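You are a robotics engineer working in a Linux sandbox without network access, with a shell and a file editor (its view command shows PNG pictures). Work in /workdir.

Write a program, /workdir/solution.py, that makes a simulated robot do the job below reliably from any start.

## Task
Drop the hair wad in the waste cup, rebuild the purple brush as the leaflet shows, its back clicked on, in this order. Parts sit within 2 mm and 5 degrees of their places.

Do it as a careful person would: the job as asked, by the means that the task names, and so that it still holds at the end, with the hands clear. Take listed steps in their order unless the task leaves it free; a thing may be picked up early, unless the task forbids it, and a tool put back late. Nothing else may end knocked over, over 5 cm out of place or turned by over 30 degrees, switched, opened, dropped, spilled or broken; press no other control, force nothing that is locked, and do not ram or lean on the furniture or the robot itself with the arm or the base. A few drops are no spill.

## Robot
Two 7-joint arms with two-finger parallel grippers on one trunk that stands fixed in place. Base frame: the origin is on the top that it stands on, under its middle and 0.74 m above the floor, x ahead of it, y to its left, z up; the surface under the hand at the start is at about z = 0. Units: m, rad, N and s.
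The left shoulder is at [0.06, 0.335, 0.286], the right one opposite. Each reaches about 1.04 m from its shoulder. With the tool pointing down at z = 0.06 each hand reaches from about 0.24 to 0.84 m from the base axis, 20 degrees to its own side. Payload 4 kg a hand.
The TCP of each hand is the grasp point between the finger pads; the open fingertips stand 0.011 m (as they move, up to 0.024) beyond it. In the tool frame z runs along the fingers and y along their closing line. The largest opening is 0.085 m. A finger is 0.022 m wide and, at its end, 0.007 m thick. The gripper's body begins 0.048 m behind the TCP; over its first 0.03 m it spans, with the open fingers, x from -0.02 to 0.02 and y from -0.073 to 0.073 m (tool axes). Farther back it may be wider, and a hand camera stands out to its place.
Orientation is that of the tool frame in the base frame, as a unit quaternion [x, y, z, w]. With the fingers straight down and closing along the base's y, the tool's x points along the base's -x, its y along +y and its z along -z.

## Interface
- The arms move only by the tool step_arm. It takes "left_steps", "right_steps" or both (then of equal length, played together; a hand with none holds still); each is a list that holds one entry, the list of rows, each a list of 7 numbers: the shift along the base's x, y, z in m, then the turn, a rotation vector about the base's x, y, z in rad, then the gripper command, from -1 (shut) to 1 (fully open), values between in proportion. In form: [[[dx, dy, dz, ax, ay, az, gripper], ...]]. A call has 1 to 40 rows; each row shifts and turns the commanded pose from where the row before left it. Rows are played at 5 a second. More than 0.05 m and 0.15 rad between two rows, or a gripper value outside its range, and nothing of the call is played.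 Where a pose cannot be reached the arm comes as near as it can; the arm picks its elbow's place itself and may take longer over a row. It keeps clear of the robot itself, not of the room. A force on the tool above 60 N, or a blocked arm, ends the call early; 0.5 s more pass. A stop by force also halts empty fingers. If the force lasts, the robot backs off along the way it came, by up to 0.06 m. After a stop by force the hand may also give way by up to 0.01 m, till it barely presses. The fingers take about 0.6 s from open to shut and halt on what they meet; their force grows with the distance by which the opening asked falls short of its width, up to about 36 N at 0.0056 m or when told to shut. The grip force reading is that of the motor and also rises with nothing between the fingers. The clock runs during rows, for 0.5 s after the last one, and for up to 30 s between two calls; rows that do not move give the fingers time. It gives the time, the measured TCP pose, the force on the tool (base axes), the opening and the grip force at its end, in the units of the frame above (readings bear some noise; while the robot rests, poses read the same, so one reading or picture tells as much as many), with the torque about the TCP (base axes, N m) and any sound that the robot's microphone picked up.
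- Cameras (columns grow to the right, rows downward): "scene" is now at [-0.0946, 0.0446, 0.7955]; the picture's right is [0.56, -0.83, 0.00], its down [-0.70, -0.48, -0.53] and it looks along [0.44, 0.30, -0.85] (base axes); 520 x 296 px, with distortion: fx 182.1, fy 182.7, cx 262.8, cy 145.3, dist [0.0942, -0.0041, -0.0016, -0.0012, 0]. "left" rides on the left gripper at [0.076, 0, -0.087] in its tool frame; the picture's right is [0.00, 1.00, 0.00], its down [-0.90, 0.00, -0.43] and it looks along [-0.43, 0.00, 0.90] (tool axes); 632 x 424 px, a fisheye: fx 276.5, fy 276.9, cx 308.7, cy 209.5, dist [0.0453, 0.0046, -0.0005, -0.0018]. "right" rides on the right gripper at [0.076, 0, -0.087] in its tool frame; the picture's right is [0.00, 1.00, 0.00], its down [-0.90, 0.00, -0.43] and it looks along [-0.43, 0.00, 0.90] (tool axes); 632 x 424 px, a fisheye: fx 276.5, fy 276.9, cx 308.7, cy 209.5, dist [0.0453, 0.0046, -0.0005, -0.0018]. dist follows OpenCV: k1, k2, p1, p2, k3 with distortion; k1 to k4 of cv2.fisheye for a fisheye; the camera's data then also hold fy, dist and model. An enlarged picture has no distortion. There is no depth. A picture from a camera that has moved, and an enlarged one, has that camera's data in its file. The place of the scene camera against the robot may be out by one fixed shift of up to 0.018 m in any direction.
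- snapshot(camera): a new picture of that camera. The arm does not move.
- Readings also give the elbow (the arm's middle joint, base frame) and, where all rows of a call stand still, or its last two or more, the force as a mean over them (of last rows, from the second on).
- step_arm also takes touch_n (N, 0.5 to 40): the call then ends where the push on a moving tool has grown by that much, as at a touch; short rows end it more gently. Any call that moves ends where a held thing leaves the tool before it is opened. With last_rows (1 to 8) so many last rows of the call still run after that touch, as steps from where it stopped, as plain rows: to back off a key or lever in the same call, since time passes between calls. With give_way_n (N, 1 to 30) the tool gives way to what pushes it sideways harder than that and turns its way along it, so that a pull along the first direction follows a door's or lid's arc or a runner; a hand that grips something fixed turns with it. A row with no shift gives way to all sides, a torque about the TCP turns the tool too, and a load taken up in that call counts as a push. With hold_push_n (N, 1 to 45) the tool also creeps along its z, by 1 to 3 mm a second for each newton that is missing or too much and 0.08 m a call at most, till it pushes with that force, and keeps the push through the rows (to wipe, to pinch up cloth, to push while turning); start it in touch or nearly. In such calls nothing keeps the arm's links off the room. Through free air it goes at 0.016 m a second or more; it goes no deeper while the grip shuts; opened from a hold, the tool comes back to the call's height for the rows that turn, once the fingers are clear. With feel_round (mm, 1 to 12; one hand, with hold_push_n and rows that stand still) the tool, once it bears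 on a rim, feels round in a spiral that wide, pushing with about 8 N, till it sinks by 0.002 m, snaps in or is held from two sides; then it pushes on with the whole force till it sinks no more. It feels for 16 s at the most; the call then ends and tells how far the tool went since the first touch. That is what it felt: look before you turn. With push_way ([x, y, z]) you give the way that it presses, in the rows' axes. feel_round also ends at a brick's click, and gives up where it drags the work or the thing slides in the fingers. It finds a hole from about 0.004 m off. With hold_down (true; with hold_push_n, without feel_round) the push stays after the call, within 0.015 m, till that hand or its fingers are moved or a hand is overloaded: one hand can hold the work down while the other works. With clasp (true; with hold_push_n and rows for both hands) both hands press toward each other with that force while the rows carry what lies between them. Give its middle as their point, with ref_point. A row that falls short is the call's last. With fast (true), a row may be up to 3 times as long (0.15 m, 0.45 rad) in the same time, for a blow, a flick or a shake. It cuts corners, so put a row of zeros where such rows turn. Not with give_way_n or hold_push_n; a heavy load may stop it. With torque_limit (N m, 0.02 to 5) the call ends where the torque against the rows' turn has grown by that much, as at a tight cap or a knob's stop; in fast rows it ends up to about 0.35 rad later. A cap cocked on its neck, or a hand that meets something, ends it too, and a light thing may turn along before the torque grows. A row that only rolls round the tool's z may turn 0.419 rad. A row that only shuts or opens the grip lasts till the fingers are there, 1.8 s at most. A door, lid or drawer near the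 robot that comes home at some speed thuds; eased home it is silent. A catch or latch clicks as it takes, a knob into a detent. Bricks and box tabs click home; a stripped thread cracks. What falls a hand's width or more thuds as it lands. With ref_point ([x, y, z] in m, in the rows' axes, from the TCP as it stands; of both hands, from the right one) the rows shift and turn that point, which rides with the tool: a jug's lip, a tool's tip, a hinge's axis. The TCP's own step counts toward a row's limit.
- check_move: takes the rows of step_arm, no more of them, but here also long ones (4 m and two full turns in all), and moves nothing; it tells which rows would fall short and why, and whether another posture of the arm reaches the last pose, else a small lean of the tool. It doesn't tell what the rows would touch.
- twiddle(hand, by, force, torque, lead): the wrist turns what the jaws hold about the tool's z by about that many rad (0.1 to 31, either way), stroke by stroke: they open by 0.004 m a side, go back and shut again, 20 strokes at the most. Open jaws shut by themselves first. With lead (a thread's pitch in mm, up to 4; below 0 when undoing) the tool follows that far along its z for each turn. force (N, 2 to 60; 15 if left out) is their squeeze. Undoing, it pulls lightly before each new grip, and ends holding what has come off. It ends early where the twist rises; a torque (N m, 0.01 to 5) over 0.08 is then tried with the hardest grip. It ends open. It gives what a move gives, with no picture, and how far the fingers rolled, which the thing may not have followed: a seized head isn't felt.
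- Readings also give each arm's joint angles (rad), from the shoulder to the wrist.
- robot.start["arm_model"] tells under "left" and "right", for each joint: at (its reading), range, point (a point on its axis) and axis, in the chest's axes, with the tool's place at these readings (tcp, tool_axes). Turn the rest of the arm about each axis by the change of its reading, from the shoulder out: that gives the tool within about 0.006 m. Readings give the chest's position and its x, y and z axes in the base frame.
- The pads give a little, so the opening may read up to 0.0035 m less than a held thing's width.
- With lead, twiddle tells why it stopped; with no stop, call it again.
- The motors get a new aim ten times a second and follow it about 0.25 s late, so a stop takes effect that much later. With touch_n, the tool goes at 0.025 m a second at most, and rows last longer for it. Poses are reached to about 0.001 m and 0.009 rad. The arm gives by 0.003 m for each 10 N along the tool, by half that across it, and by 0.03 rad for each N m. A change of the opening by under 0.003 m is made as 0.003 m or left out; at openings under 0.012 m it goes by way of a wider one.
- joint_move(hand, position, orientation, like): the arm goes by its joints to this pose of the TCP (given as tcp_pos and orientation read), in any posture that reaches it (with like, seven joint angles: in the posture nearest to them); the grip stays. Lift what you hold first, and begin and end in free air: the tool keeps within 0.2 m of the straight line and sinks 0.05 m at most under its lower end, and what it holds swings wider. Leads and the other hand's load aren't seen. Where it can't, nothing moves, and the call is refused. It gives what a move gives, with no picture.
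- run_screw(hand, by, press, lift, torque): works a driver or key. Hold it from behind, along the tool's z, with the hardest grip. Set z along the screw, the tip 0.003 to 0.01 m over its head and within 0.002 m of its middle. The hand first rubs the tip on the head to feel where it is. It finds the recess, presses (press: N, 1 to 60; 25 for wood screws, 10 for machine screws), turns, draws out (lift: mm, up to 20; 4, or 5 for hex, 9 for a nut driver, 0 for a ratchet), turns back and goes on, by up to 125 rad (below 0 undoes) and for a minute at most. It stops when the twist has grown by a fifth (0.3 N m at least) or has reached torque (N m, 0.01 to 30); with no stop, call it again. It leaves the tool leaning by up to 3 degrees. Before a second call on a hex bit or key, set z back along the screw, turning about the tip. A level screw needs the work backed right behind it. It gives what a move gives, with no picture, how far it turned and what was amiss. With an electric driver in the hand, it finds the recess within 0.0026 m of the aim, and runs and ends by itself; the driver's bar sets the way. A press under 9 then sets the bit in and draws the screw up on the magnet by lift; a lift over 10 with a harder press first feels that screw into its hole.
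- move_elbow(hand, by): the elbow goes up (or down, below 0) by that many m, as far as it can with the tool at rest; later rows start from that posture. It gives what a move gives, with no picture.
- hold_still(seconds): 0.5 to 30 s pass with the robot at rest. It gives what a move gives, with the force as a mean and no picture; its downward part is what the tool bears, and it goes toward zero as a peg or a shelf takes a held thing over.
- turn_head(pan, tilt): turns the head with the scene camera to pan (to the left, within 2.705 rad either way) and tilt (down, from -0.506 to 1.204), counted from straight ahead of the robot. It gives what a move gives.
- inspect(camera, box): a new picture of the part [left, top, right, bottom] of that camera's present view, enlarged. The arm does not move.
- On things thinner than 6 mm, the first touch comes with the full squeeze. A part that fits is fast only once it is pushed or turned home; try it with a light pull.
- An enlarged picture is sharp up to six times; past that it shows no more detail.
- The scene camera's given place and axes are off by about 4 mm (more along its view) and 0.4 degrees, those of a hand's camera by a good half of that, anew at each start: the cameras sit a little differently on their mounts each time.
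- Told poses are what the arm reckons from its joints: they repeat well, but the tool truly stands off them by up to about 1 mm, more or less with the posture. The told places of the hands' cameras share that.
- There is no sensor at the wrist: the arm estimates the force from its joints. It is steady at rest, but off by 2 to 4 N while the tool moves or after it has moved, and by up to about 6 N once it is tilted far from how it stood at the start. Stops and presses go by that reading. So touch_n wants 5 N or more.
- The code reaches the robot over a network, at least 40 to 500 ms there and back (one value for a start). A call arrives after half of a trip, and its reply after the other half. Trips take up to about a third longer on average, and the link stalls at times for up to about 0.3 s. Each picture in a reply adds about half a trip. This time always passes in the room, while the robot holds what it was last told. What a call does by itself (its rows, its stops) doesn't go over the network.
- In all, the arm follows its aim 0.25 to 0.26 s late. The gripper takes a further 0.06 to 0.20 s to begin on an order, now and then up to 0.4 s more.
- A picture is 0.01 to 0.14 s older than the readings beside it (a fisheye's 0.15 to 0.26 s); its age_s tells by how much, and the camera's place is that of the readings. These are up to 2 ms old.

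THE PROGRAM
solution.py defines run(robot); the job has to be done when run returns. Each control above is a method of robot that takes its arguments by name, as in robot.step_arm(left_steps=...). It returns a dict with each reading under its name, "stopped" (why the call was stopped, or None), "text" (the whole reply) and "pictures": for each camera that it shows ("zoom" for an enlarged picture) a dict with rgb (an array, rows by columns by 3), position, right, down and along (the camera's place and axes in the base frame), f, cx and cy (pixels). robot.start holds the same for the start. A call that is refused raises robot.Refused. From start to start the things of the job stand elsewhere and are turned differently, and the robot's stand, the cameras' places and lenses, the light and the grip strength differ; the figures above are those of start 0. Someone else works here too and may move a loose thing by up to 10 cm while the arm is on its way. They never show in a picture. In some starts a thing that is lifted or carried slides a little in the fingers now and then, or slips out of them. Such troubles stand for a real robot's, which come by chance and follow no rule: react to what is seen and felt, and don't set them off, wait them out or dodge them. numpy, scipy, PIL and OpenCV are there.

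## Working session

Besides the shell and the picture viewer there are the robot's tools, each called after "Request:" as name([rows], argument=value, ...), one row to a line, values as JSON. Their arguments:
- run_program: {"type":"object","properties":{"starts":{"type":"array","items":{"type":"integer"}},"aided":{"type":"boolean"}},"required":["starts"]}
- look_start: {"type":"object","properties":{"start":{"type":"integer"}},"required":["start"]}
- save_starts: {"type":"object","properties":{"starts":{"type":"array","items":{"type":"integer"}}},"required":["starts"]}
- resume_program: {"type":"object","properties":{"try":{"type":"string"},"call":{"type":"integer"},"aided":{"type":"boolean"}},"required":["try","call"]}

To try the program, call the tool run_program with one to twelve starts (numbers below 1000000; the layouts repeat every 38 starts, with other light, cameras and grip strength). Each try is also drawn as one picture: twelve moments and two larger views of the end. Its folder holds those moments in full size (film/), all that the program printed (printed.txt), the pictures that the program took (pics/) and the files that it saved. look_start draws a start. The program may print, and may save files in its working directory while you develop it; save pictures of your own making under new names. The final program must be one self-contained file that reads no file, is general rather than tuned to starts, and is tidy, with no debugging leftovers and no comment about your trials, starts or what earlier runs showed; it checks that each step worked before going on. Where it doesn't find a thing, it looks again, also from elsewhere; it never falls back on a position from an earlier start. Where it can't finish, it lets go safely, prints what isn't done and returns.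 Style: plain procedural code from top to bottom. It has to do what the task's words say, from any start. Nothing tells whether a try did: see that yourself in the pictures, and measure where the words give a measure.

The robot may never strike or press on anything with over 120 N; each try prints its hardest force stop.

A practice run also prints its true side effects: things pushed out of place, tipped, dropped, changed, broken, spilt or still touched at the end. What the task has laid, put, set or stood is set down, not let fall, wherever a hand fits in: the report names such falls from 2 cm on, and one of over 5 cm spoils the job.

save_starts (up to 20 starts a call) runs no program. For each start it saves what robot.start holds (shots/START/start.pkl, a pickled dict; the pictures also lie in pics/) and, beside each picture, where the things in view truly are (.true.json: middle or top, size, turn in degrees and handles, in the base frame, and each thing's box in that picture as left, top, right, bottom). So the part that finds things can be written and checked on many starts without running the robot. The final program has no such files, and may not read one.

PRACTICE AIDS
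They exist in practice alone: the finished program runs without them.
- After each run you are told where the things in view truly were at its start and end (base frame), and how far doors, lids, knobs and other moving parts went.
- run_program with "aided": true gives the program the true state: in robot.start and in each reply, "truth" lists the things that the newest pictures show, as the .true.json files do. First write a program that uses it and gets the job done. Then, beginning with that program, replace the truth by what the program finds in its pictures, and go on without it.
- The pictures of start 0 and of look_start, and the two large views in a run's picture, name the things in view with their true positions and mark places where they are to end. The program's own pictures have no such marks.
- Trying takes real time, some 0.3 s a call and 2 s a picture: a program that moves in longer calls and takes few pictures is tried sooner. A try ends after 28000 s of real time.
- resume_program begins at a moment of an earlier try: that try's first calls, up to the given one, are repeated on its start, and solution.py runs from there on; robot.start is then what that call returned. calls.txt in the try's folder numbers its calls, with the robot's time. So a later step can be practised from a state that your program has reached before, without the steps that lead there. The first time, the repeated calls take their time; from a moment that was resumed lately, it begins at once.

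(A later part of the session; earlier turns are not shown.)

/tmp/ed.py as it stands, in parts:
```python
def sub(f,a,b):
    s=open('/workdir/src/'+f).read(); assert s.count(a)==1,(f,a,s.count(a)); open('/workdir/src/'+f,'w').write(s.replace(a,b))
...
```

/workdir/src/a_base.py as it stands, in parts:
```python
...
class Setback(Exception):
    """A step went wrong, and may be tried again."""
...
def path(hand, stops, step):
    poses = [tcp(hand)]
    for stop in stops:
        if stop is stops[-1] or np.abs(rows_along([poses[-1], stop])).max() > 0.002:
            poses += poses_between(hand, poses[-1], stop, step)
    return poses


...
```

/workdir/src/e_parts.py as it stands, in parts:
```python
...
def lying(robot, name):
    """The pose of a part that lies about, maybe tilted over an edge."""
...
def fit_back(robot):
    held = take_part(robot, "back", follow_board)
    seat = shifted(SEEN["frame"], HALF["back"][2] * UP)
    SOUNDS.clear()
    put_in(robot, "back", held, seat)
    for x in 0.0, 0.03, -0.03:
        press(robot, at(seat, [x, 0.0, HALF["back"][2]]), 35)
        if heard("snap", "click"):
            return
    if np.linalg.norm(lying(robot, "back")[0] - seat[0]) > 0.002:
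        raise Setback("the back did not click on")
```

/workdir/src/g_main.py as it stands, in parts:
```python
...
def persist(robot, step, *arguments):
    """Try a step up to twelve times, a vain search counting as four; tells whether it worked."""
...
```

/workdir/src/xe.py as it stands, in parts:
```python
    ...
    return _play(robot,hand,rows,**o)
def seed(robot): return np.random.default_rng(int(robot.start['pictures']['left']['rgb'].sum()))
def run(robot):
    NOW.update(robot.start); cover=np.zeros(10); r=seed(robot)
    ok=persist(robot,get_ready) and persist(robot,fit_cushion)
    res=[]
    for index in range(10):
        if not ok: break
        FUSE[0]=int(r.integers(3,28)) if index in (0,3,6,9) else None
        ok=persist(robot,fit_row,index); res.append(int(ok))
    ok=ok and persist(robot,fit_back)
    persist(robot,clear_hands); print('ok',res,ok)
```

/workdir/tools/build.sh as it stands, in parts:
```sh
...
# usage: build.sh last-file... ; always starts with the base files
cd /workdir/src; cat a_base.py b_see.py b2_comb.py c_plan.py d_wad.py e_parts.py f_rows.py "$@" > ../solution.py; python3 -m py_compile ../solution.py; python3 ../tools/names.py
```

Request:
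run_program(starts=[119,120,123,125,127,129,131,137,138,142,143,144], aided=true)

```text
start 119: the program ran to its end; ended at 803 s after 440 calls; force stops 0; side effects: none; picture: runs/043_start119/film.png
truly, at the start (base frame, m): hair wad middle [0.373, 0.615, 0.051], turned 0.0 degrees; waste cup top [0.33, 0.723, 0.016], turned -90.0 degrees; red brush cushion middle [0.196, 0.231, 0.02], turned 163.0 degrees; pin row middle [0.352, 0.505, 0.027], turned 0.0 degrees; pin row middle [0.352, 0.463, 0.027], turned 0.0 degrees; pin row middle [0.352, 0.421, 0.027], turned 0.0 degrees; pin row middle [0.352, 0.379, 0.027], turned 0.0 degrees; pin row middle [0.352, 0.337, 0.027], turned 0.0 degrees; pin row middle [0.352, 0.295, 0.027], turned 0.0 degrees; pin row middle [0.352, 0.253, 0.027], turned 0.0 degrees; pin row middle [0.352, 0.211, 0.027], turned 0.0 degrees; pin row middle [0.352, 0.169, 0.027], turned 0.0 degrees; pin row middle [0.352, 0.127, 0.027], turned 0.0 degrees; purple brush back middle [0.236, 0.068, 0.018], turned 160.0 degrees; hairbrush middle [0.3, 0.615, 0.029], turned 0.0 degrees; purple brush handle middle [0.245, 0.405, 0.043], turned -90.0 degrees
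truly, at the end (base frame, m): red brush cushion middle [0.245, 0.471, 0.04], turned 90.0 degrees; pin row middle [0.226, 0.47, 0.032], turned 90.0 degrees; pin row middle [0.23, 0.471, 0.032], turned 90.0 degrees; pin row middle [0.235, 0.47, 0.032], turned 90.0 degrees; pin row middle [0.239, 0.47, 0.032], turned 90.0 degrees; pin row middle [0.243, 0.471, 0.032], turned 90.0 degrees; pin row middle [0.247, 0.471, 0.032], turned 90.0 degrees; pin row middle [0.252, 0.471, 0.032], turned 90.0 degrees; pin row middle [0.256, 0.471, 0.032], turned 90.0 degrees; purple brush back middle [0.246, 0.47, 0.047], turned -90.0 degrees; hairbrush middle [0.3, 0.616, 0.029], turned 0.0 degrees; brush board middle [0.3, 0.425, 0.023], turned -90.0 degrees; purple brush handle middle [0.246, 0.406, 0.043], turned -90.0 degrees; brush leaflet middle [0.559, 0.389, 0.133], turned -90.0 degrees; yellow t-shirt middle [0.153, -0.135, 0.035], its own corners (two of the hem, then the upper outer ends) [[0.073, -0.129, 0.002], [0.152, -0.109, 0.001], [0.171, -0.233, 0.001], [0.093, -0.062, 0.003]], the middle of its top edge [0.246, -0.187, 0.002], 18% lying open
Done.

start 120: the program ran to its end; ended at 764 s after 438 calls; force stops 0; side effects: none; picture: runs/043_start120/film.png
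truly, at the start (base frame, m): hair wad middle [0.373, 0.615, 0.051], turned 0.0 degrees; waste cup top [0.33, 0.723, 0.016], turned -90.0 degrees; red brush cushion middle [0.194, 0.246, 0.02], turned 159.0 degrees; pin row middle [0.352, 0.505, 0.027], turned 0.0 degrees; pin row middle [0.352, 0.463, 0.027], turned 0.0 degrees; pin row middle [0.352, 0.421, 0.027], turned 0.0 degrees; pin row middle [0.352, 0.379, 0.027], turned 0.0 degrees; pin row middle [0.352, 0.337, 0.027], turned 0.0 degrees; pin row middle [0.352, 0.295, 0.027], turned 0.0 degrees; pin row middle [0.352, 0.253, 0.027], turned 0.0 degrees; pin row middle [0.352, 0.211, 0.027], turned 0.0 degrees; pin row middle [0.352, 0.169, 0.027], turned 0.0 degrees; pin row middle [0.352, 0.127, 0.027], turned 0.0 degrees; purple brush back middle [0.207, 0.086, 0.016], turned 173.0 degrees; purple brush handle middle [0.245, 0.405, 0.043], turned -90.0 degrees; brush board middle [0.3, 0.425, 0.023], turned -90.0 degrees
truly, at the end (base frame, m): red brush cushion middle [0.245, 0.47, 0.04], turned -90.0 degrees; pin row middle [0.226, 0.47, 0.032], turned 90.0 degrees; pin row middle [0.231, 0.471, 0.032], turned 90.0 degrees; pin row middle [0.235, 0.471, 0.032], turned 90.0 degrees; pin row middle [0.239, 0.47, 0.032], turned 90.0 degrees; pin row middle [0.243, 0.471, 0.032], turned 90.0 degrees; pin row middle [0.248, 0.471, 0.032], turned 90.0 degrees; pin row middle [0.252, 0.47, 0.032], turned 90.0 degrees; pin row middle [0.256, 0.47, 0.032], turned 90.0 degrees; pin row middle [0.261, 0.47, 0.032], turned 90.0 degrees; pin row middle [0.265, 0.47, 0.032], turned 90.0 degrees; purple brush back middle [0.245, 0.47, 0.047], turned -90.0 degrees; hairbrush middle [0.3, 0.615, 0.029], turned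 0.0 degrees; brush board middle [0.3, 0.425, 0.023], turned -90.0 degrees; brush leaflet middle [0.563, 0.438, 0.133], turned -89.0 degrees; purple brush handle middle [0.245, 0.406, 0.043], turned -90.0 degrees
Done.

start 123: the program ran to its end; ended at 770 s after 504 calls; force stops 0; side effects: none; picture: runs/043_start123/film.png
truly, at the start (base frame, m): hair wad middle [0.373, 0.615, 0.051], turned 0.0 degrees; waste cup top [0.364, 0.713, 0.016], turned -89.0 degrees; red brush cushion middle [0.2, 0.241, 0.02], turned -171.0 degrees; pin row middle [0.352, 0.505, 0.027], turned 0.0 degrees; pin row middle [0.352, 0.463, 0.027], turned 0.0 degrees; pin row middle [0.352, 0.421, 0.027], turned 0.0 degrees; pin row middle [0.352, 0.379, 0.027], turned 0.0 degrees; pin row middle [0.352, 0.337, 0.027], turned 0.0 degrees; pin row middle [0.352, 0.295, 0.027], turned 0.0 degrees; pin row middle [0.352, 0.253, 0.027], turned 0.0 degrees; pin row middle [0.352, 0.211, 0.027], turned 0.0 degrees; pin row middle [0.352, 0.169, 0.027], turned 0.0 degrees; pin row middle [0.352, 0.127, 0.027], turned 0.0 degrees; purple brush back middle [0.18, 0.103, 0.017], turned 71.0 degrees; brush leaflet middle [0.579, 0.468, 0.133], turned -96.0 degrees; hairbrush middle [0.3, 0.615, 0.029], turned 0.0 degrees
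truly, at the end (base frame, m): red brush cushion middle [0.245, 0.47, 0.04], turned 90.0 degrees; pin row middle [0.226, 0.47, 0.032], turned 90.0 degrees; pin row middle [0.23, 0.47, 0.032], turned 90.0 degrees; pin row middle [0.235, 0.47, 0.032], turned 90.0 degrees; pin row middle [0.239, 0.47, 0.032], turned 90.0 degrees; pin row middle [0.243, 0.47, 0.032], turned 90.0 degrees; pin row middle [0.248, 0.47, 0.032], turned 90.0 degrees; pin row middle [0.252, 0.47, 0.032], turned 90.0 degrees; pin row middle [0.256, 0.47, 0.032], turned 90.0 degrees; pin row middle [0.26, 0.47, 0.032], turned 90.0 degrees; pin row middle [0.265, 0.47, 0.032], turned 90.0 degrees; purple brush back middle [0.245, 0.47, 0.047], turned -90.0 degrees; hairbrush middle [0.3, 0.615, 0.029], turned 1.0 degrees; waste cup middle [0.364, 0.713, 0.042], turned -89.0 degrees; brush board middle [0.3, 0.425, 0.023], turned -90.0 degrees; brush leaflet middle [0.579, 0.468, 0.133], turned -96.0 degrees
fit_row: the row slipped out
fit_back: stopped in row 4 (right hand): the held thing left the tool; the commanded pose is now the measured one
Done.

start 125: the program ran to its end; ended at 611 s after 386 calls; force stops 0; side effects: none; picture: runs/043_start125/film.png
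truly, at the start (base frame, m): hair wad middle [0.452, 0.541, 0.051], turned -2.0 degrees; waste cup top [0.38, 0.673, 0.016], turned -90.0 degrees; red brush cushion middle [0.244, 0.198, 0.02], turned 66.0 degrees; pin row middle [0.402, 0.455, 0.027], turned 0.0 degrees; pin row middle [0.402, 0.413, 0.027], turned 0.0 degrees; pin row middle [0.402, 0.371, 0.027], turned 0.0 degrees; pin row middle [0.402, 0.329, 0.027], turned 0.0 degrees; pin row middle [0.402, 0.287, 0.027], turned 0.0 degrees; pin row middle [0.402, 0.245, 0.027], turned 0.0 degrees; pin row middle [0.402, 0.203, 0.027], turned 0.0 degrees; pin row middle [0.402, 0.161, 0.027], turned 0.0 degrees; pin row middle [0.402, 0.119, 0.027], turned 0.0 degrees; pin row middle [0.402, 0.077, 0.027], turned 0.0 degrees; purple brush back middle [0.285, 0.058, 0.019], turned -103.0 degrees; purple brush handle middle [0.295, 0.355, 0.043], turned -90.0 degrees; brush board middle [0.35, 0.375, 0.023], turned -90.0 degrees
truly, at the end (base frame, m): hair wad middle [0.381, 0.67, 0.027], turned 3.0 degrees; red brush cushion middle [0.295, 0.42, 0.04], turned -90.0 degrees; pin row middle [0.276, 0.419, 0.032], turned 90.0 degrees; pin row middle [0.28, 0.419, 0.032], turned 90.0 degrees; pin row middle [0.284, 0.419, 0.032], turned 90.0 degrees; pin row middle [0.289, 0.419, 0.032], turned 90.0 degrees; pin row middle [0.293, 0.419, 0.032], turned 90.0 degrees; pin row middle [0.297, 0.419, 0.032], turned 90.0 degrees; pin row middle [0.302, 0.419, 0.032], turned 90.0 degrees; pin row middle [0.306, 0.419, 0.032], turned 90.0 degrees; pin row middle [0.31, 0.42, 0.032], turned 90.0 degrees; pin row middle [0.315, 0.42, 0.032], turned 90.0 degrees; purple brush back middle [0.295, 0.42, 0.047],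 turned -90.0 degrees; waste cup middle [0.38, 0.673, 0.042], turned -90.0 degrees; hairbrush middle [0.379, 0.543, 0.029], turned -1.0 degrees; yellow t-shirt middle [0.203, -0.185, 0.035], its own corners (two of the hem, then the upper outer ends) [[0.123, -0.179, 0.002], [0.202, -0.159, 0.001], [0.221, -0.283, 0.001], [0.143, -0.112, 0.003]], the middle of its top edge [0.296, -0.237, 0.002], 18% lying open
Done.

start 127: the program ran to its end; ended at 779 s after 461 calls; force stops 0; side effects: none; picture: runs/043_start127/film.png
truly, at the start (base frame, m): hair wad middle [0.373, 0.615, 0.051], turned 0.0 degrees; waste cup top [0.33, 0.723, 0.016], turned -90.0 degrees; red brush cushion middle [0.245, 0.225, 0.02], turned 0.0 degrees; pin row middle [0.352, 0.505, 0.027], turned 0.0 degrees; pin row middle [0.352, 0.463, 0.027], turned 0.0 degrees; pin row middle [0.352, 0.421, 0.027], turned 0.0 degrees; pin row middle [0.352, 0.379, 0.027], turned 0.0 degrees; pin row middle [0.352, 0.337, 0.027], turned 0.0 degrees; pin row middle [0.352, 0.295, 0.027], turned 0.0 degrees; pin row middle [0.352, 0.253, 0.027], turned 0.0 degrees; pin row middle [0.352, 0.211, 0.027], turned 0.0 degrees; pin row middle [0.352, 0.169, 0.027], turned 0.0 degrees; pin row middle [0.352, 0.127, 0.027], turned 0.0 degrees; purple brush back middle [0.148, 0.173, 0.013], turned 93.0 degrees; purple brush handle middle [0.245, 0.405, 0.043], turned -90.0 degrees; brush leaflet middle [0.581, 0.355, 0.133], turned -88.0 degrees
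truly, at the end (base frame, m): red brush cushion middle [0.245, 0.47, 0.04], turned 90.0 degrees; pin row middle [0.226, 0.47, 0.032], turned 90.0 degrees; pin row middle [0.231, 0.47, 0.032], turned 90.0 degrees; pin row middle [0.235, 0.47, 0.032], turned 90.0 degrees; pin row middle [0.239, 0.47, 0.032], turned 90.0 degrees; pin row middle [0.243, 0.47, 0.032], turned 90.0 degrees; pin row middle [0.248, 0.47, 0.032], turned 90.0 degrees; pin row middle [0.252, 0.47, 0.032], turned 90.0 degrees; pin row middle [0.257, 0.47, 0.032], turned 90.0 degrees; pin row middle [0.261, 0.47, 0.032], turned 90.0 degrees; pin row middle [0.265, 0.47, 0.032], turned 90.0 degrees; purple brush back middle [0.246, 0.47, 0.047], turned 90.0 degrees; hairbrush middle [0.3, 0.614, 0.029], turned 0.0 degrees; waste cup middle [0.33, 0.723, 0.042], turned -90.0 degrees; brush board middle [0.3, 0.425, 0.023], turned -90.0 degrees; purple brush handle middle [0.246, 0.406, 0.043], turned -90.0 degrees
fit_back: stopped in row 5 (right hand): the held thing left the tool; the commanded pose is now the measured one
Done.

start 129: the program ran to its end; ended at 600 s after 409 calls; force stops 0; side effects: none; picture: runs/043_start129/film.png
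truly, at the start (base frame, m): hair wad middle [0.373, 0.615, 0.051], turned 0.0 degrees; waste cup top [0.33, 0.723, 0.016], turned -90.0 degrees; red brush cushion middle [0.154, 0.252, 0.014], turned 110.0 degrees; pin row middle [0.352, 0.505, 0.027], turned 0.0 degrees; pin row middle [0.352, 0.463, 0.027], turned 0.0 degrees; pin row middle [0.352, 0.421, 0.027], turned 0.0 degrees; pin row middle [0.352, 0.379, 0.027], turned 0.0 degrees; pin row middle [0.352, 0.337, 0.027], turned 0.0 degrees; pin row middle [0.352, 0.295, 0.027], turned 0.0 degrees; pin row middle [0.352, 0.253, 0.027], turned 0.0 degrees; pin row middle [0.352, 0.211, 0.027], turned 0.0 degrees; pin row middle [0.352, 0.169, 0.027], turned 0.0 degrees; pin row middle [0.352, 0.127, 0.027], turned 0.0 degrees; purple brush back middle [0.241, 0.106, 0.019], turned -121.0 degrees; brush leaflet middle [0.572, 0.398, 0.133], turned -87.0 degrees; hairbrush middle [0.3, 0.615, 0.029], turned 0.0 degrees
truly, at the end (base frame, m): hair wad middle [0.328, 0.722, 0.026], turned -22.0 degrees; red brush cushion middle [0.246, 0.47, 0.04], turned 90.0 degrees; pin row middle [0.226, 0.47, 0.032], turned 90.0 degrees; pin row middle [0.231, 0.47, 0.032], turned 90.0 degrees; pin row middle [0.235, 0.47, 0.032], turned 90.0 degrees; pin row middle [0.239, 0.47, 0.032], turned 90.0 degrees; pin row middle [0.244, 0.47, 0.032], turned 90.0 degrees; pin row middle [0.248, 0.47, 0.032], turned 90.0 degrees; pin row middle [0.252, 0.47, 0.032], turned 90.0 degrees; pin row middle [0.256, 0.47, 0.032], turned 90.0 degrees; pin row middle [0.261, 0.47, 0.032], turned 90.0 degrees; purple brush back middle [0.246, 0.47, 0.047], turned -90.0 degrees; hairbrush middle [0.3, 0.615, 0.029], turned 0.0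 degrees; waste cup middle [0.33, 0.723, 0.042], turned -90.0 degrees; brush board middle [0.3, 0.425, 0.023], turned -90.0 degrees; purple brush handle middle [0.246, 0.406, 0.043], turned -90.0 degrees
bin_wad: stopped in row 4 (left hand): the held thing left the tool; the commanded pose is now the measured one
Done.

start 131: the program ran to its end; ended at 700 s after 436 calls; force stops 0; side effects: none; picture: runs/043_start131/film.png
truly, at the start (base frame, m): hair wad middle [0.373, 0.615, 0.051], turned 0.0 degrees; waste cup top [0.33, 0.723, 0.016], turned -90.0 degrees; red brush cushion middle [0.156, 0.194, 0.015], turned 132.0 degrees; pin row middle [0.352, 0.505, 0.027], turned 0.0 degrees; pin row middle [0.352, 0.463, 0.027], turned 0.0 degrees; pin row middle [0.352, 0.421, 0.027], turned 0.0 degrees; pin row middle [0.352, 0.379, 0.027], turned 0.0 degrees; pin row middle [0.352, 0.337, 0.027], turned 0.0 degrees; pin row middle [0.352, 0.295, 0.027], turned 0.0 degrees; pin row middle [0.352, 0.253, 0.027], turned 0.0 degrees; pin row middle [0.352, 0.211, 0.027], turned 0.0 degrees; pin row middle [0.352, 0.169, 0.027], turned 0.0 degrees; pin row middle [0.352, 0.127, 0.027], turned 0.0 degrees; purple brush back middle [0.183, 0.053, 0.014], turned 49.0 degrees; yellow t-shirt middle [0.153, -0.135, 0.035], its own corners (two of the hem, then the upper outer ends) [[0.073, -0.129, 0.002], [0.152, -0.109, 0.001], [0.171, -0.233, 0.001], [0.093, -0.062, 0.003]], the middle of its top edge [0.246, -0.187, 0.002], 18% lying open; purple brush handle middle [0.245, 0.405, 0.043], turned -90.0 degrees
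truly, at the end (base frame, m): red brush cushion middle [0.245, 0.469, 0.04], turned -90.0 degrees; pin row middle [0.226, 0.469, 0.032], turned 90.0 degrees; pin row middle [0.23, 0.469, 0.032], turned 90.0 degrees; pin row middle [0.235, 0.469, 0.032], turned 90.0 degrees; pin row middle [0.239, 0.469, 0.032], turned 90.0 degrees; pin row middle [0.243, 0.469, 0.032], turned 90.0 degrees; pin row middle [0.247, 0.469, 0.032], turned 90.0 degrees; pin row middle [0.252, 0.469, 0.032], turned 90.0 degrees; pin row middle [0.256, 0.469, 0.032], turned 90.0 degrees; pin row middle [0.26, 0.469, 0.032], turned 90.0 degrees; pin row middle [0.265, 0.469, 0.032], turned 90.0 degrees; purple brush back middle [0.245, 0.469, 0.047], turned -90.0 degrees; hairbrush middle [0.299, 0.615, 0.029], turned 0.0 degrees; brush board middle [0.3, 0.425, 0.023], turned -90.0 degrees; purple brush handle middle [0.245, 0.405, 0.043], turned -90.0 degrees; yellow t-shirt middle [0.153, -0.135, 0.035], its own corners (two of the hem, then the upper outer ends) [[0.073, -0.129, 0.002], [0.152, -0.109, 0.001], [0.171, -0.233, 0.001], [0.093, -0.062, 0.003]], the middle of its top edge [0.246, -0.187, 0.002], 18% lying open
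Done.

start 137: the program ran to its end; ended at 713 s after 438 calls; force stops 0; side effects: none; picture: runs/043_start137/film.png
truly, at the start (base frame, m): hair wad middle [0.422, 0.665, 0.051], turned 0.0 degrees; waste cup top [0.38, 0.773, 0.016], turned -90.0 degrees; red brush cushion middle [0.242, 0.275, 0.02], turned -100.0 degrees; pin row middle [0.402, 0.555, 0.027], turned 0.0 degrees; pin row middle [0.402, 0.513, 0.027], turned 0.0 degrees; pin row middle [0.402, 0.471, 0.027], turned 0.0 degrees; pin row middle [0.402, 0.429, 0.027], turned 0.0 degrees; pin row middle [0.402, 0.387, 0.027], turned 0.0 degrees; pin row middle [0.402, 0.345, 0.027], turned 0.0 degrees; pin row middle [0.402, 0.303, 0.027], turned 0.0 degrees; pin row middle [0.402, 0.261, 0.027], turned 0.0 degrees; pin row middle [0.402, 0.219, 0.027], turned 0.0 degrees; pin row middle [0.402, 0.177, 0.027], turned 0.0 degrees; purple brush back middle [0.297, 0.111, 0.017], turned -150.0 degrees; purple brush handle middle [0.295, 0.455, 0.043], turned -90.0 degrees; brush board middle [0.35, 0.475, 0.023], turned -90.0 degrees
truly, at the end (base frame, m): red brush cushion middle [0.295, 0.52, 0.04], turned 90.0 degrees; pin row middle [0.275, 0.52, 0.032], turned 90.0 degrees; pin row middle [0.28, 0.52, 0.032], turned 90.0 degrees; pin row middle [0.284, 0.52, 0.032], turned 90.0 degrees; pin row middle [0.288, 0.52, 0.032], turned 90.0 degrees; pin row middle [0.293, 0.52, 0.032], turned 90.0 degrees; pin row middle [0.297, 0.521, 0.032], turned 90.0 degrees; pin row middle [0.301, 0.52, 0.032], turned 90.0 degrees; pin row middle [0.305, 0.521, 0.032], turned 90.0 degrees; pin row middle [0.31, 0.52, 0.032], turned 90.0 degrees; purple brush back middle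 [0.295, 0.52, 0.047], turned 90.0 degrees; hairbrush middle [0.349, 0.665, 0.029], turned 0.0 degrees; purple brush handle middle [0.295, 0.456, 0.043], turned -90.0 degrees; brush board middle [0.35, 0.475, 0.023], turned -90.0 degrees; waste cup middle [0.38, 0.773, 0.042], turned -90.0 degrees; brush leaflet middle [0.626, 0.56, 0.133], turned -84.0 degrees
Done.

start 138: the program ran to its end; ended at 890 s after 495 calls; force stops 0; side effects: none; picture: runs/043_start138/film.png
truly, at the start (base frame, m): hair wad middle [0.404, 0.618, 0.051], turned 0.0 degrees; waste cup top [0.33, 0.723, 0.016], turned -90.0 degrees; red brush cushion middle [0.163, 0.233, 0.017], turned 155.0 degrees; pin row middle [0.352, 0.505, 0.027], turned 0.0 degrees; pin row middle [0.352, 0.463, 0.027], turned 0.0 degrees; pin row middle [0.352, 0.421, 0.027], turned 0.0 degrees; pin row middle [0.352, 0.379, 0.027], turned 0.0 degrees; pin row middle [0.352, 0.337, 0.027], turned 0.0 degrees; pin row middle [0.352, 0.295, 0.027], turned 0.0 degrees; pin row middle [0.352, 0.253, 0.027], turned 0.0 degrees; pin row middle [0.352, 0.211, 0.027], turned 0.0 degrees; pin row middle [0.352, 0.169, 0.027], turned 0.0 degrees; pin row middle [0.352, 0.127, 0.027], turned 0.0 degrees; purple brush back middle [0.241, 0.095, 0.019], turned 116.0 degrees; yellow t-shirt middle [0.153, -0.135, 0.035], its own corners (two of the hem, then the upper outer ends) [[0.073, -0.129, 0.002], [0.152, -0.109, 0.001], [0.171, -0.233, 0.001], [0.093, -0.062, 0.003]], the middle of its top edge [0.246, -0.187, 0.002], 18% lying open; purple brush handle middle [0.245, 0.405, 0.043], turned -90.0 degrees
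truly, at the end (base frame, m): red brush cushion middle [0.246, 0.47, 0.04], turned -90.0 degrees; pin row middle [0.227, 0.47, 0.032], turned 90.0 degrees; pin row middle [0.231, 0.47, 0.032], turned 90.0 degrees; pin row middle [0.235, 0.47, 0.032], turned 90.0 degrees; pin row middle [0.239, 0.47, 0.032], turned 90.0 degrees; pin row middle [0.244, 0.47, 0.032], turned 90.0 degrees; pin row middle [0.248, 0.47, 0.032], turned 90.0 degrees; pin row middle [0.252, 0.47, 0.032], turned 90.0 degrees; pin row middle [0.257, 0.47, 0.032], turned 90.0 degrees; pin row middle [0.261, 0.47, 0.032], turned 90.0 degrees; purple brush back middle [0.246, 0.47, 0.047], turned -90.0 degrees; hairbrush middle [0.332, 0.616, 0.029], turned 0.0 degrees; brush board middle [0.3, 0.425, 0.023], turned -90.0 degrees; purple brush handle middle [0.246, 0.406, 0.043], turned -90.0 degrees; yellow t-shirt middle [0.153, -0.135, 0.035], its own corners (two of the hem, then the upper outer ends) [[0.073, -0.129, 0.002], [0.152, -0.109, 0.001], [0.171, -0.233, 0.001], [0.093, -0.062, 0.003]], the middle of its top edge [0.246, -0.187, 0.002], 18% lying open; brush leaflet middle [0.552, 0.349, 0.133], turned -85.0 degrees
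strip_brush: the left hand missed its grip
fit_row: the row slipped out
Done.

start 142: the program ran to its end; ended at 710 s after 413 calls; force stops 0; side effects: none; picture: runs/043_start142/film.png
truly, at the start (base frame, m): hair wad middle [0.423, 0.665, 0.051], turned 0.0 degrees; waste cup top [0.38, 0.773, 0.016], turned -90.0 degrees; red brush cushion middle [0.246, 0.275, 0.02], turned 14.0 degrees; pin row middle [0.402, 0.555, 0.027], turned 0.0 degrees; pin row middle [0.402, 0.513, 0.027], turned 0.0 degrees; pin row middle [0.402, 0.471, 0.027], turned 0.0 degrees; pin row middle [0.402, 0.429, 0.027], turned 0.0 degrees; pin row middle [0.402, 0.387, 0.027], turned 0.0 degrees; pin row middle [0.402, 0.345, 0.027], turned 0.0 degrees; pin row middle [0.402, 0.303, 0.027], turned 0.0 degrees; pin row middle [0.402, 0.261, 0.027], turned 0.0 degrees; pin row middle [0.402, 0.219, 0.027], turned 0.0 degrees; pin row middle [0.402, 0.177, 0.027], turned 0.0 degrees; purple brush back middle [0.207, 0.153, 0.015], turned -21.0 degrees; yellow t-shirt middle [0.203, -0.085, 0.035], its own corners (two of the hem, then the upper outer ends) [[0.123, -0.079, 0.002], [0.202, -0.059, 0.001], [0.221, -0.183, 0.001], [0.143, -0.012, 0.003]], the middle of its top edge [0.296, -0.137, 0.002], 18% lying open; purple brush handle middle [0.295, 0.455, 0.043], turned -90.0 degrees
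truly, at the end (base frame, m): red brush cushion middle [0.295, 0.52, 0.04], turned 90.0 degrees; pin row middle [0.276, 0.52, 0.032], turned 90.0 degrees; pin row middle [0.281, 0.521, 0.032], turned 90.0 degrees; pin row middle [0.285, 0.521, 0.032], turned 90.0 degrees; pin row middle [0.289, 0.521, 0.032], turned 90.0 degrees; pin row middle [0.293, 0.52, 0.032], turned 90.0 degrees; pin row middle [0.297, 0.52, 0.032], turned 90.0 degrees; pin row middle [0.302, 0.52, 0.032], turned 90.0 degrees; pin row middle [0.306, 0.52, 0.032], turned 90.0 degrees; pin row middle [0.31, 0.52, 0.032], turned 90.0 degrees; pin row middle [0.314, 0.521, 0.032], turned 91.0 degrees; purple brush back middle [0.295, 0.52, 0.047], turned 90.0 degrees; hairbrush middle [0.351, 0.663, 0.029], turned 0.0 degrees; purple brush handle middle [0.295, 0.456, 0.043], turned -90.0 degrees; brush board middle [0.35, 0.475, 0.023], turned -90.0 degrees; brush leaflet middle [0.604, 0.49, 0.133], turned -95.0 degrees
Done.

start 143: the program ran to its end; ended at 699 s after 411 calls; force stops 0; side effects: none; picture: runs/043_start143/film.png
truly, at the start (base frame, m): hair wad middle [0.373, 0.615, 0.051], turned 0.0 degrees; waste cup top [0.33, 0.723, 0.016], turned -90.0 degrees; red brush cushion middle [0.194, 0.238, 0.02], turned -63.0 degrees; pin row middle [0.352, 0.505, 0.027], turned 0.0 degrees; pin row middle [0.352, 0.463, 0.027], turned 0.0 degrees; pin row middle [0.352, 0.421, 0.027], turned 0.0 degrees; pin row middle [0.352, 0.379, 0.027], turned 0.0 degrees; pin row middle [0.352, 0.337, 0.027], turned 0.0 degrees; pin row middle [0.352, 0.295, 0.027], turned 0.0 degrees; pin row middle [0.352, 0.253, 0.027], turned 0.0 degrees; pin row middle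 [0.352, 0.211, 0.027], turned 0.0 degrees; pin row middle [0.352, 0.169, 0.027], turned 0.0 degrees; pin row middle [0.352, 0.127, 0.027], turned 0.0 degrees; purple brush back middle [0.207, 0.103, 0.019], turned -20.0 degrees; yellow t-shirt middle [0.153, -0.135, 0.035], its own corners (two of the hem, then the upper outer ends) [[0.073, -0.129, 0.002], [0.152, -0.109, 0.001], [0.171, -0.233, 0.001], [0.093, -0.062, 0.003]], the middle of its top edge [0.246, -0.187, 0.002], 18% lying open; hairbrush middle [0.3, 0.615, 0.029], turned 0.0 degrees
truly, at the end (base frame, m): red brush cushion middle [0.245, 0.47, 0.04], turned 90.0 degrees; pin row middle [0.226, 0.471, 0.032], turned 90.0 degrees; pin row middle [0.23, 0.47, 0.032], turned 90.0 degrees; pin row middle [0.234, 0.47, 0.032], turned 90.0 degrees; pin row middle [0.238, 0.47, 0.032], turned 90.0 degrees; pin row middle [0.243, 0.471, 0.032], turned 90.0 degrees; pin row middle [0.247, 0.47, 0.032], turned 90.0 degrees; pin row middle [0.251, 0.47, 0.032], turned 90.0 degrees; pin row middle [0.256, 0.471, 0.032], turned 90.0 degrees; pin row middle [0.26, 0.47, 0.032], turned 90.0 degrees; purple brush back middle [0.245, 0.47, 0.047], turned 90.0 degrees; hairbrush middle [0.3, 0.616, 0.029], turned 0.0 degrees; waste cup middle [0.33, 0.723, 0.042], turned -90.0 degrees; brush board middle [0.3, 0.425, 0.023], turned -90.0 degrees; purple brush handle middle [0.245, 0.406, 0.043], turned -90.0 degrees; yellow t-shirt middle [0.153, -0.135, 0.035], its own corners (two of the hem, then the upper outer ends) [[0.073, -0.129, 0.002], [0.152, -0.109, 0.001], [0.171, -0.233, 0.001], [0.093, -0.062, 0.003]], the middle of its top edge [0.246, -0.187, 0.002], 18% lying open
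Done.

start 144: the program ran to its end; ended at 624 s after 407 calls; force stops 0; side effects: none; picture: runs/043_start144/film.png
truly, at the start (base frame, m): hair wad middle [0.423, 0.665, 0.051], turned 0.0 degrees; waste cup top [0.38, 0.773, 0.016], turned -90.0 degrees; red brush cushion middle [0.305, 0.248, 0.02], turned -116.0 degrees; pin row middle [0.402, 0.555, 0.027], turned 0.0 degrees; pin row middle [0.402, 0.513, 0.027], turned 0.0 degrees; pin row middle [0.402, 0.471, 0.027], turned 0.0 degrees; pin row middle [0.402, 0.429, 0.027], turned 0.0 degrees; pin row middle [0.402, 0.387, 0.027], turned 0.0 degrees; pin row middle [0.402, 0.345, 0.027], turned 0.0 degrees; pin row middle [0.402, 0.303, 0.027], turned 0.0 degrees; pin row middle [0.402, 0.261, 0.027], turned 0.0 degrees; pin row middle [0.402, 0.219, 0.027], turned 0.0 degrees; pin row middle [0.402, 0.177, 0.027], turned 0.0 degrees; purple brush back middle [0.247, 0.122, 0.016], turned -85.0 degrees; hairbrush middle [0.35, 0.665, 0.029], turned 0.0 degrees; waste cup middle [0.38, 0.773, 0.042], turned -90.0 degrees
truly, at the end (base frame, m): red brush cushion middle [0.295, 0.52, 0.04], turned 90.0 degrees; pin row middle [0.276, 0.52, 0.032], turned 90.0 degrees; pin row middle [0.28, 0.519, 0.032], turned 90.0 degrees; pin row middle [0.284, 0.52, 0.032], turned 90.0 degrees; pin row middle [0.289, 0.52, 0.032], turned 90.0 degrees; pin row middle [0.293, 0.519, 0.032], turned 90.0 degrees; pin row middle [0.297, 0.519, 0.032], turned 90.0 degrees; pin row middle [0.301, 0.52, 0.032], turned 90.0 degrees; pin row middle [0.306, 0.52, 0.032], turned 90.0 degrees; purple brush back middle [0.295, 0.52, 0.047], turned 90.0 degrees; hairbrush middle [0.348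, 0.666, 0.029], turned 0.0 degrees; purple brush handle middle [0.295, 0.455, 0.043], turned -90.0 degrees; brush board middle [0.35, 0.475, 0.023], turned -90.0 degrees; brush leaflet middle [0.619, 0.431, 0.133], turned -89.0 degrees; yellow t-shirt middle [0.203, -0.085, 0.035], its own corners (two of the hem, then the upper outer ends) [[0.123, -0.079, 0.002], [0.202, -0.059, 0.001], [0.221, -0.183, 0.001], [0.143, -0.012, 0.003]], the middle of its top edge [0.296, -0.137, 0.002], 18% lying open
Done.
```

```bash
cd /workdir; tools/build.sh g_main.py; cmp solution.py tools/final_042.py && echo "clean build == the one run in 042"; for d in runs/043_*; do echo "== ${d#*start}: $(grep -h heard $d/log.txt | sed 's/ *heard//' | paste -sd' ' | tr -s ' ') | $(grep -h wad_in_cup $d/log.txt | tail -1 | cut -d' ' -f4-) | $(grep -h count_rows $d/log.txt | tail -1 | cut -d' ' -f4-)"; grep -h "moved" $d/log.txt | grep -v "cushion\|brush back\|hairbrush\|hair wad" | cut -c1-150; grep -h " stop \|sink False\|!!" $d/log.txt | cut -c1-130 | head -4; done
```

```text
clean build == the one run in 042
== 119:  #58 pop #438 snap | True T[([330, 725, 27], -1.0, 2)] | 1111111111 []
== 120:  #58 pop #436 snap | True T[([330, 732, 37], 0.0, 42)] | 1111111111 []
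== 123:  #58 pop #502 snap | True T[([364, 715, 27], 3.0, 2)] | 1111111111 []
  #278 stop stopped in row 5 (left hand): the held thing left the tool;  [0.3583, 0.3199, 0.1053] 0.0 0.2496
  #432 stop stopped in row 4 (right hand): the held thing left the tool; [0.339, 0.5996, 0.2497] 0.012 0.1004
== 125:  #58 pop #383 snap | True T[([381, 670, 27], 3.0, 3)] | 1111111111 []
== 127:  #53 pop #459 snap | True T[([330, 726, 27], -1.0, 3)] | 1111111111 []
  #376 stop stopped in row 5 (right hand): the held thing left the tool; [0.3395, 0.6003, 0.2497] 0.012 0.0994
== 129:  #58 pop #68 thud #407 snap | True T[([328, 722, 26], -22.0, 171)] | 1111111111 []
  #68 stop stopped in row 4 (left hand): the held thing left the tool;  [0.3298, 0.7226, 0.1195] 0.0112 0.2503
== 131:  #57 pop #434 snap | True T[([330, 727, 27], -1.0, 0)] | 1111111111 []
== 137:  #60 pop #436 snap | True T[([379, 774, 27], 0.0, 3)] | 1111111111 []
== 138:  #71 pop #493 snap | True T[([330, 727, 27], 1.0, 3)] | 1111111111 []
  #276 stop stopped in row 8 (left hand): the held thing left the tool;  [0.3577, 0.4616, 0.1056] 0.0 0.2487
== 142:  #60 pop #411 snap | True T[([380, 769, 27], 1.0, 2)] | 1111111111 []
== 143:  #58 pop #409 snap | True T[([331, 723, 27], -7.0, 2)] | 1111111111 []
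== 144:  #60 pop #405 snap | True T[([381, 769, 27], 3.0, 1)] | 1111111111 []
```

```bash
cd /workdir; python3 - <<'E'
import sys; sys.path.insert(0,'tools')
from ed import *
sub('e_parts.py','''    if np.linalg.norm(lying(robot, "back")[0] - seat[0]) > 0.002:
        raise Setback("the back did not click on")
''','''    raise Setback("the back did not click on")
''')
sub('xe.py','''    ok=ok and persist(robot,fit_back)
''','''    SKIP[0]=3
    ok=ok and persist(robot,fit_back)
''')
sub('xe.py','''def seed(robot)''','''SKIP=[0]; _press=press
def press(robot,point,force):
    if SKIP[0]>0: SKIP[0]-=1; return
    _press(robot,point,force)
def seed(robot)''')
sub('xe.py','int(r.integers(3,28)) if index in (0,3,6,9)','int(r.integers(3,28)) if index in (0,6,9)')
E
tools/build.sh g_main.py xe.py dev.py; python3 tools/mock.py | tail -1 | cut -c1-100
```

```text
ok [] False
```

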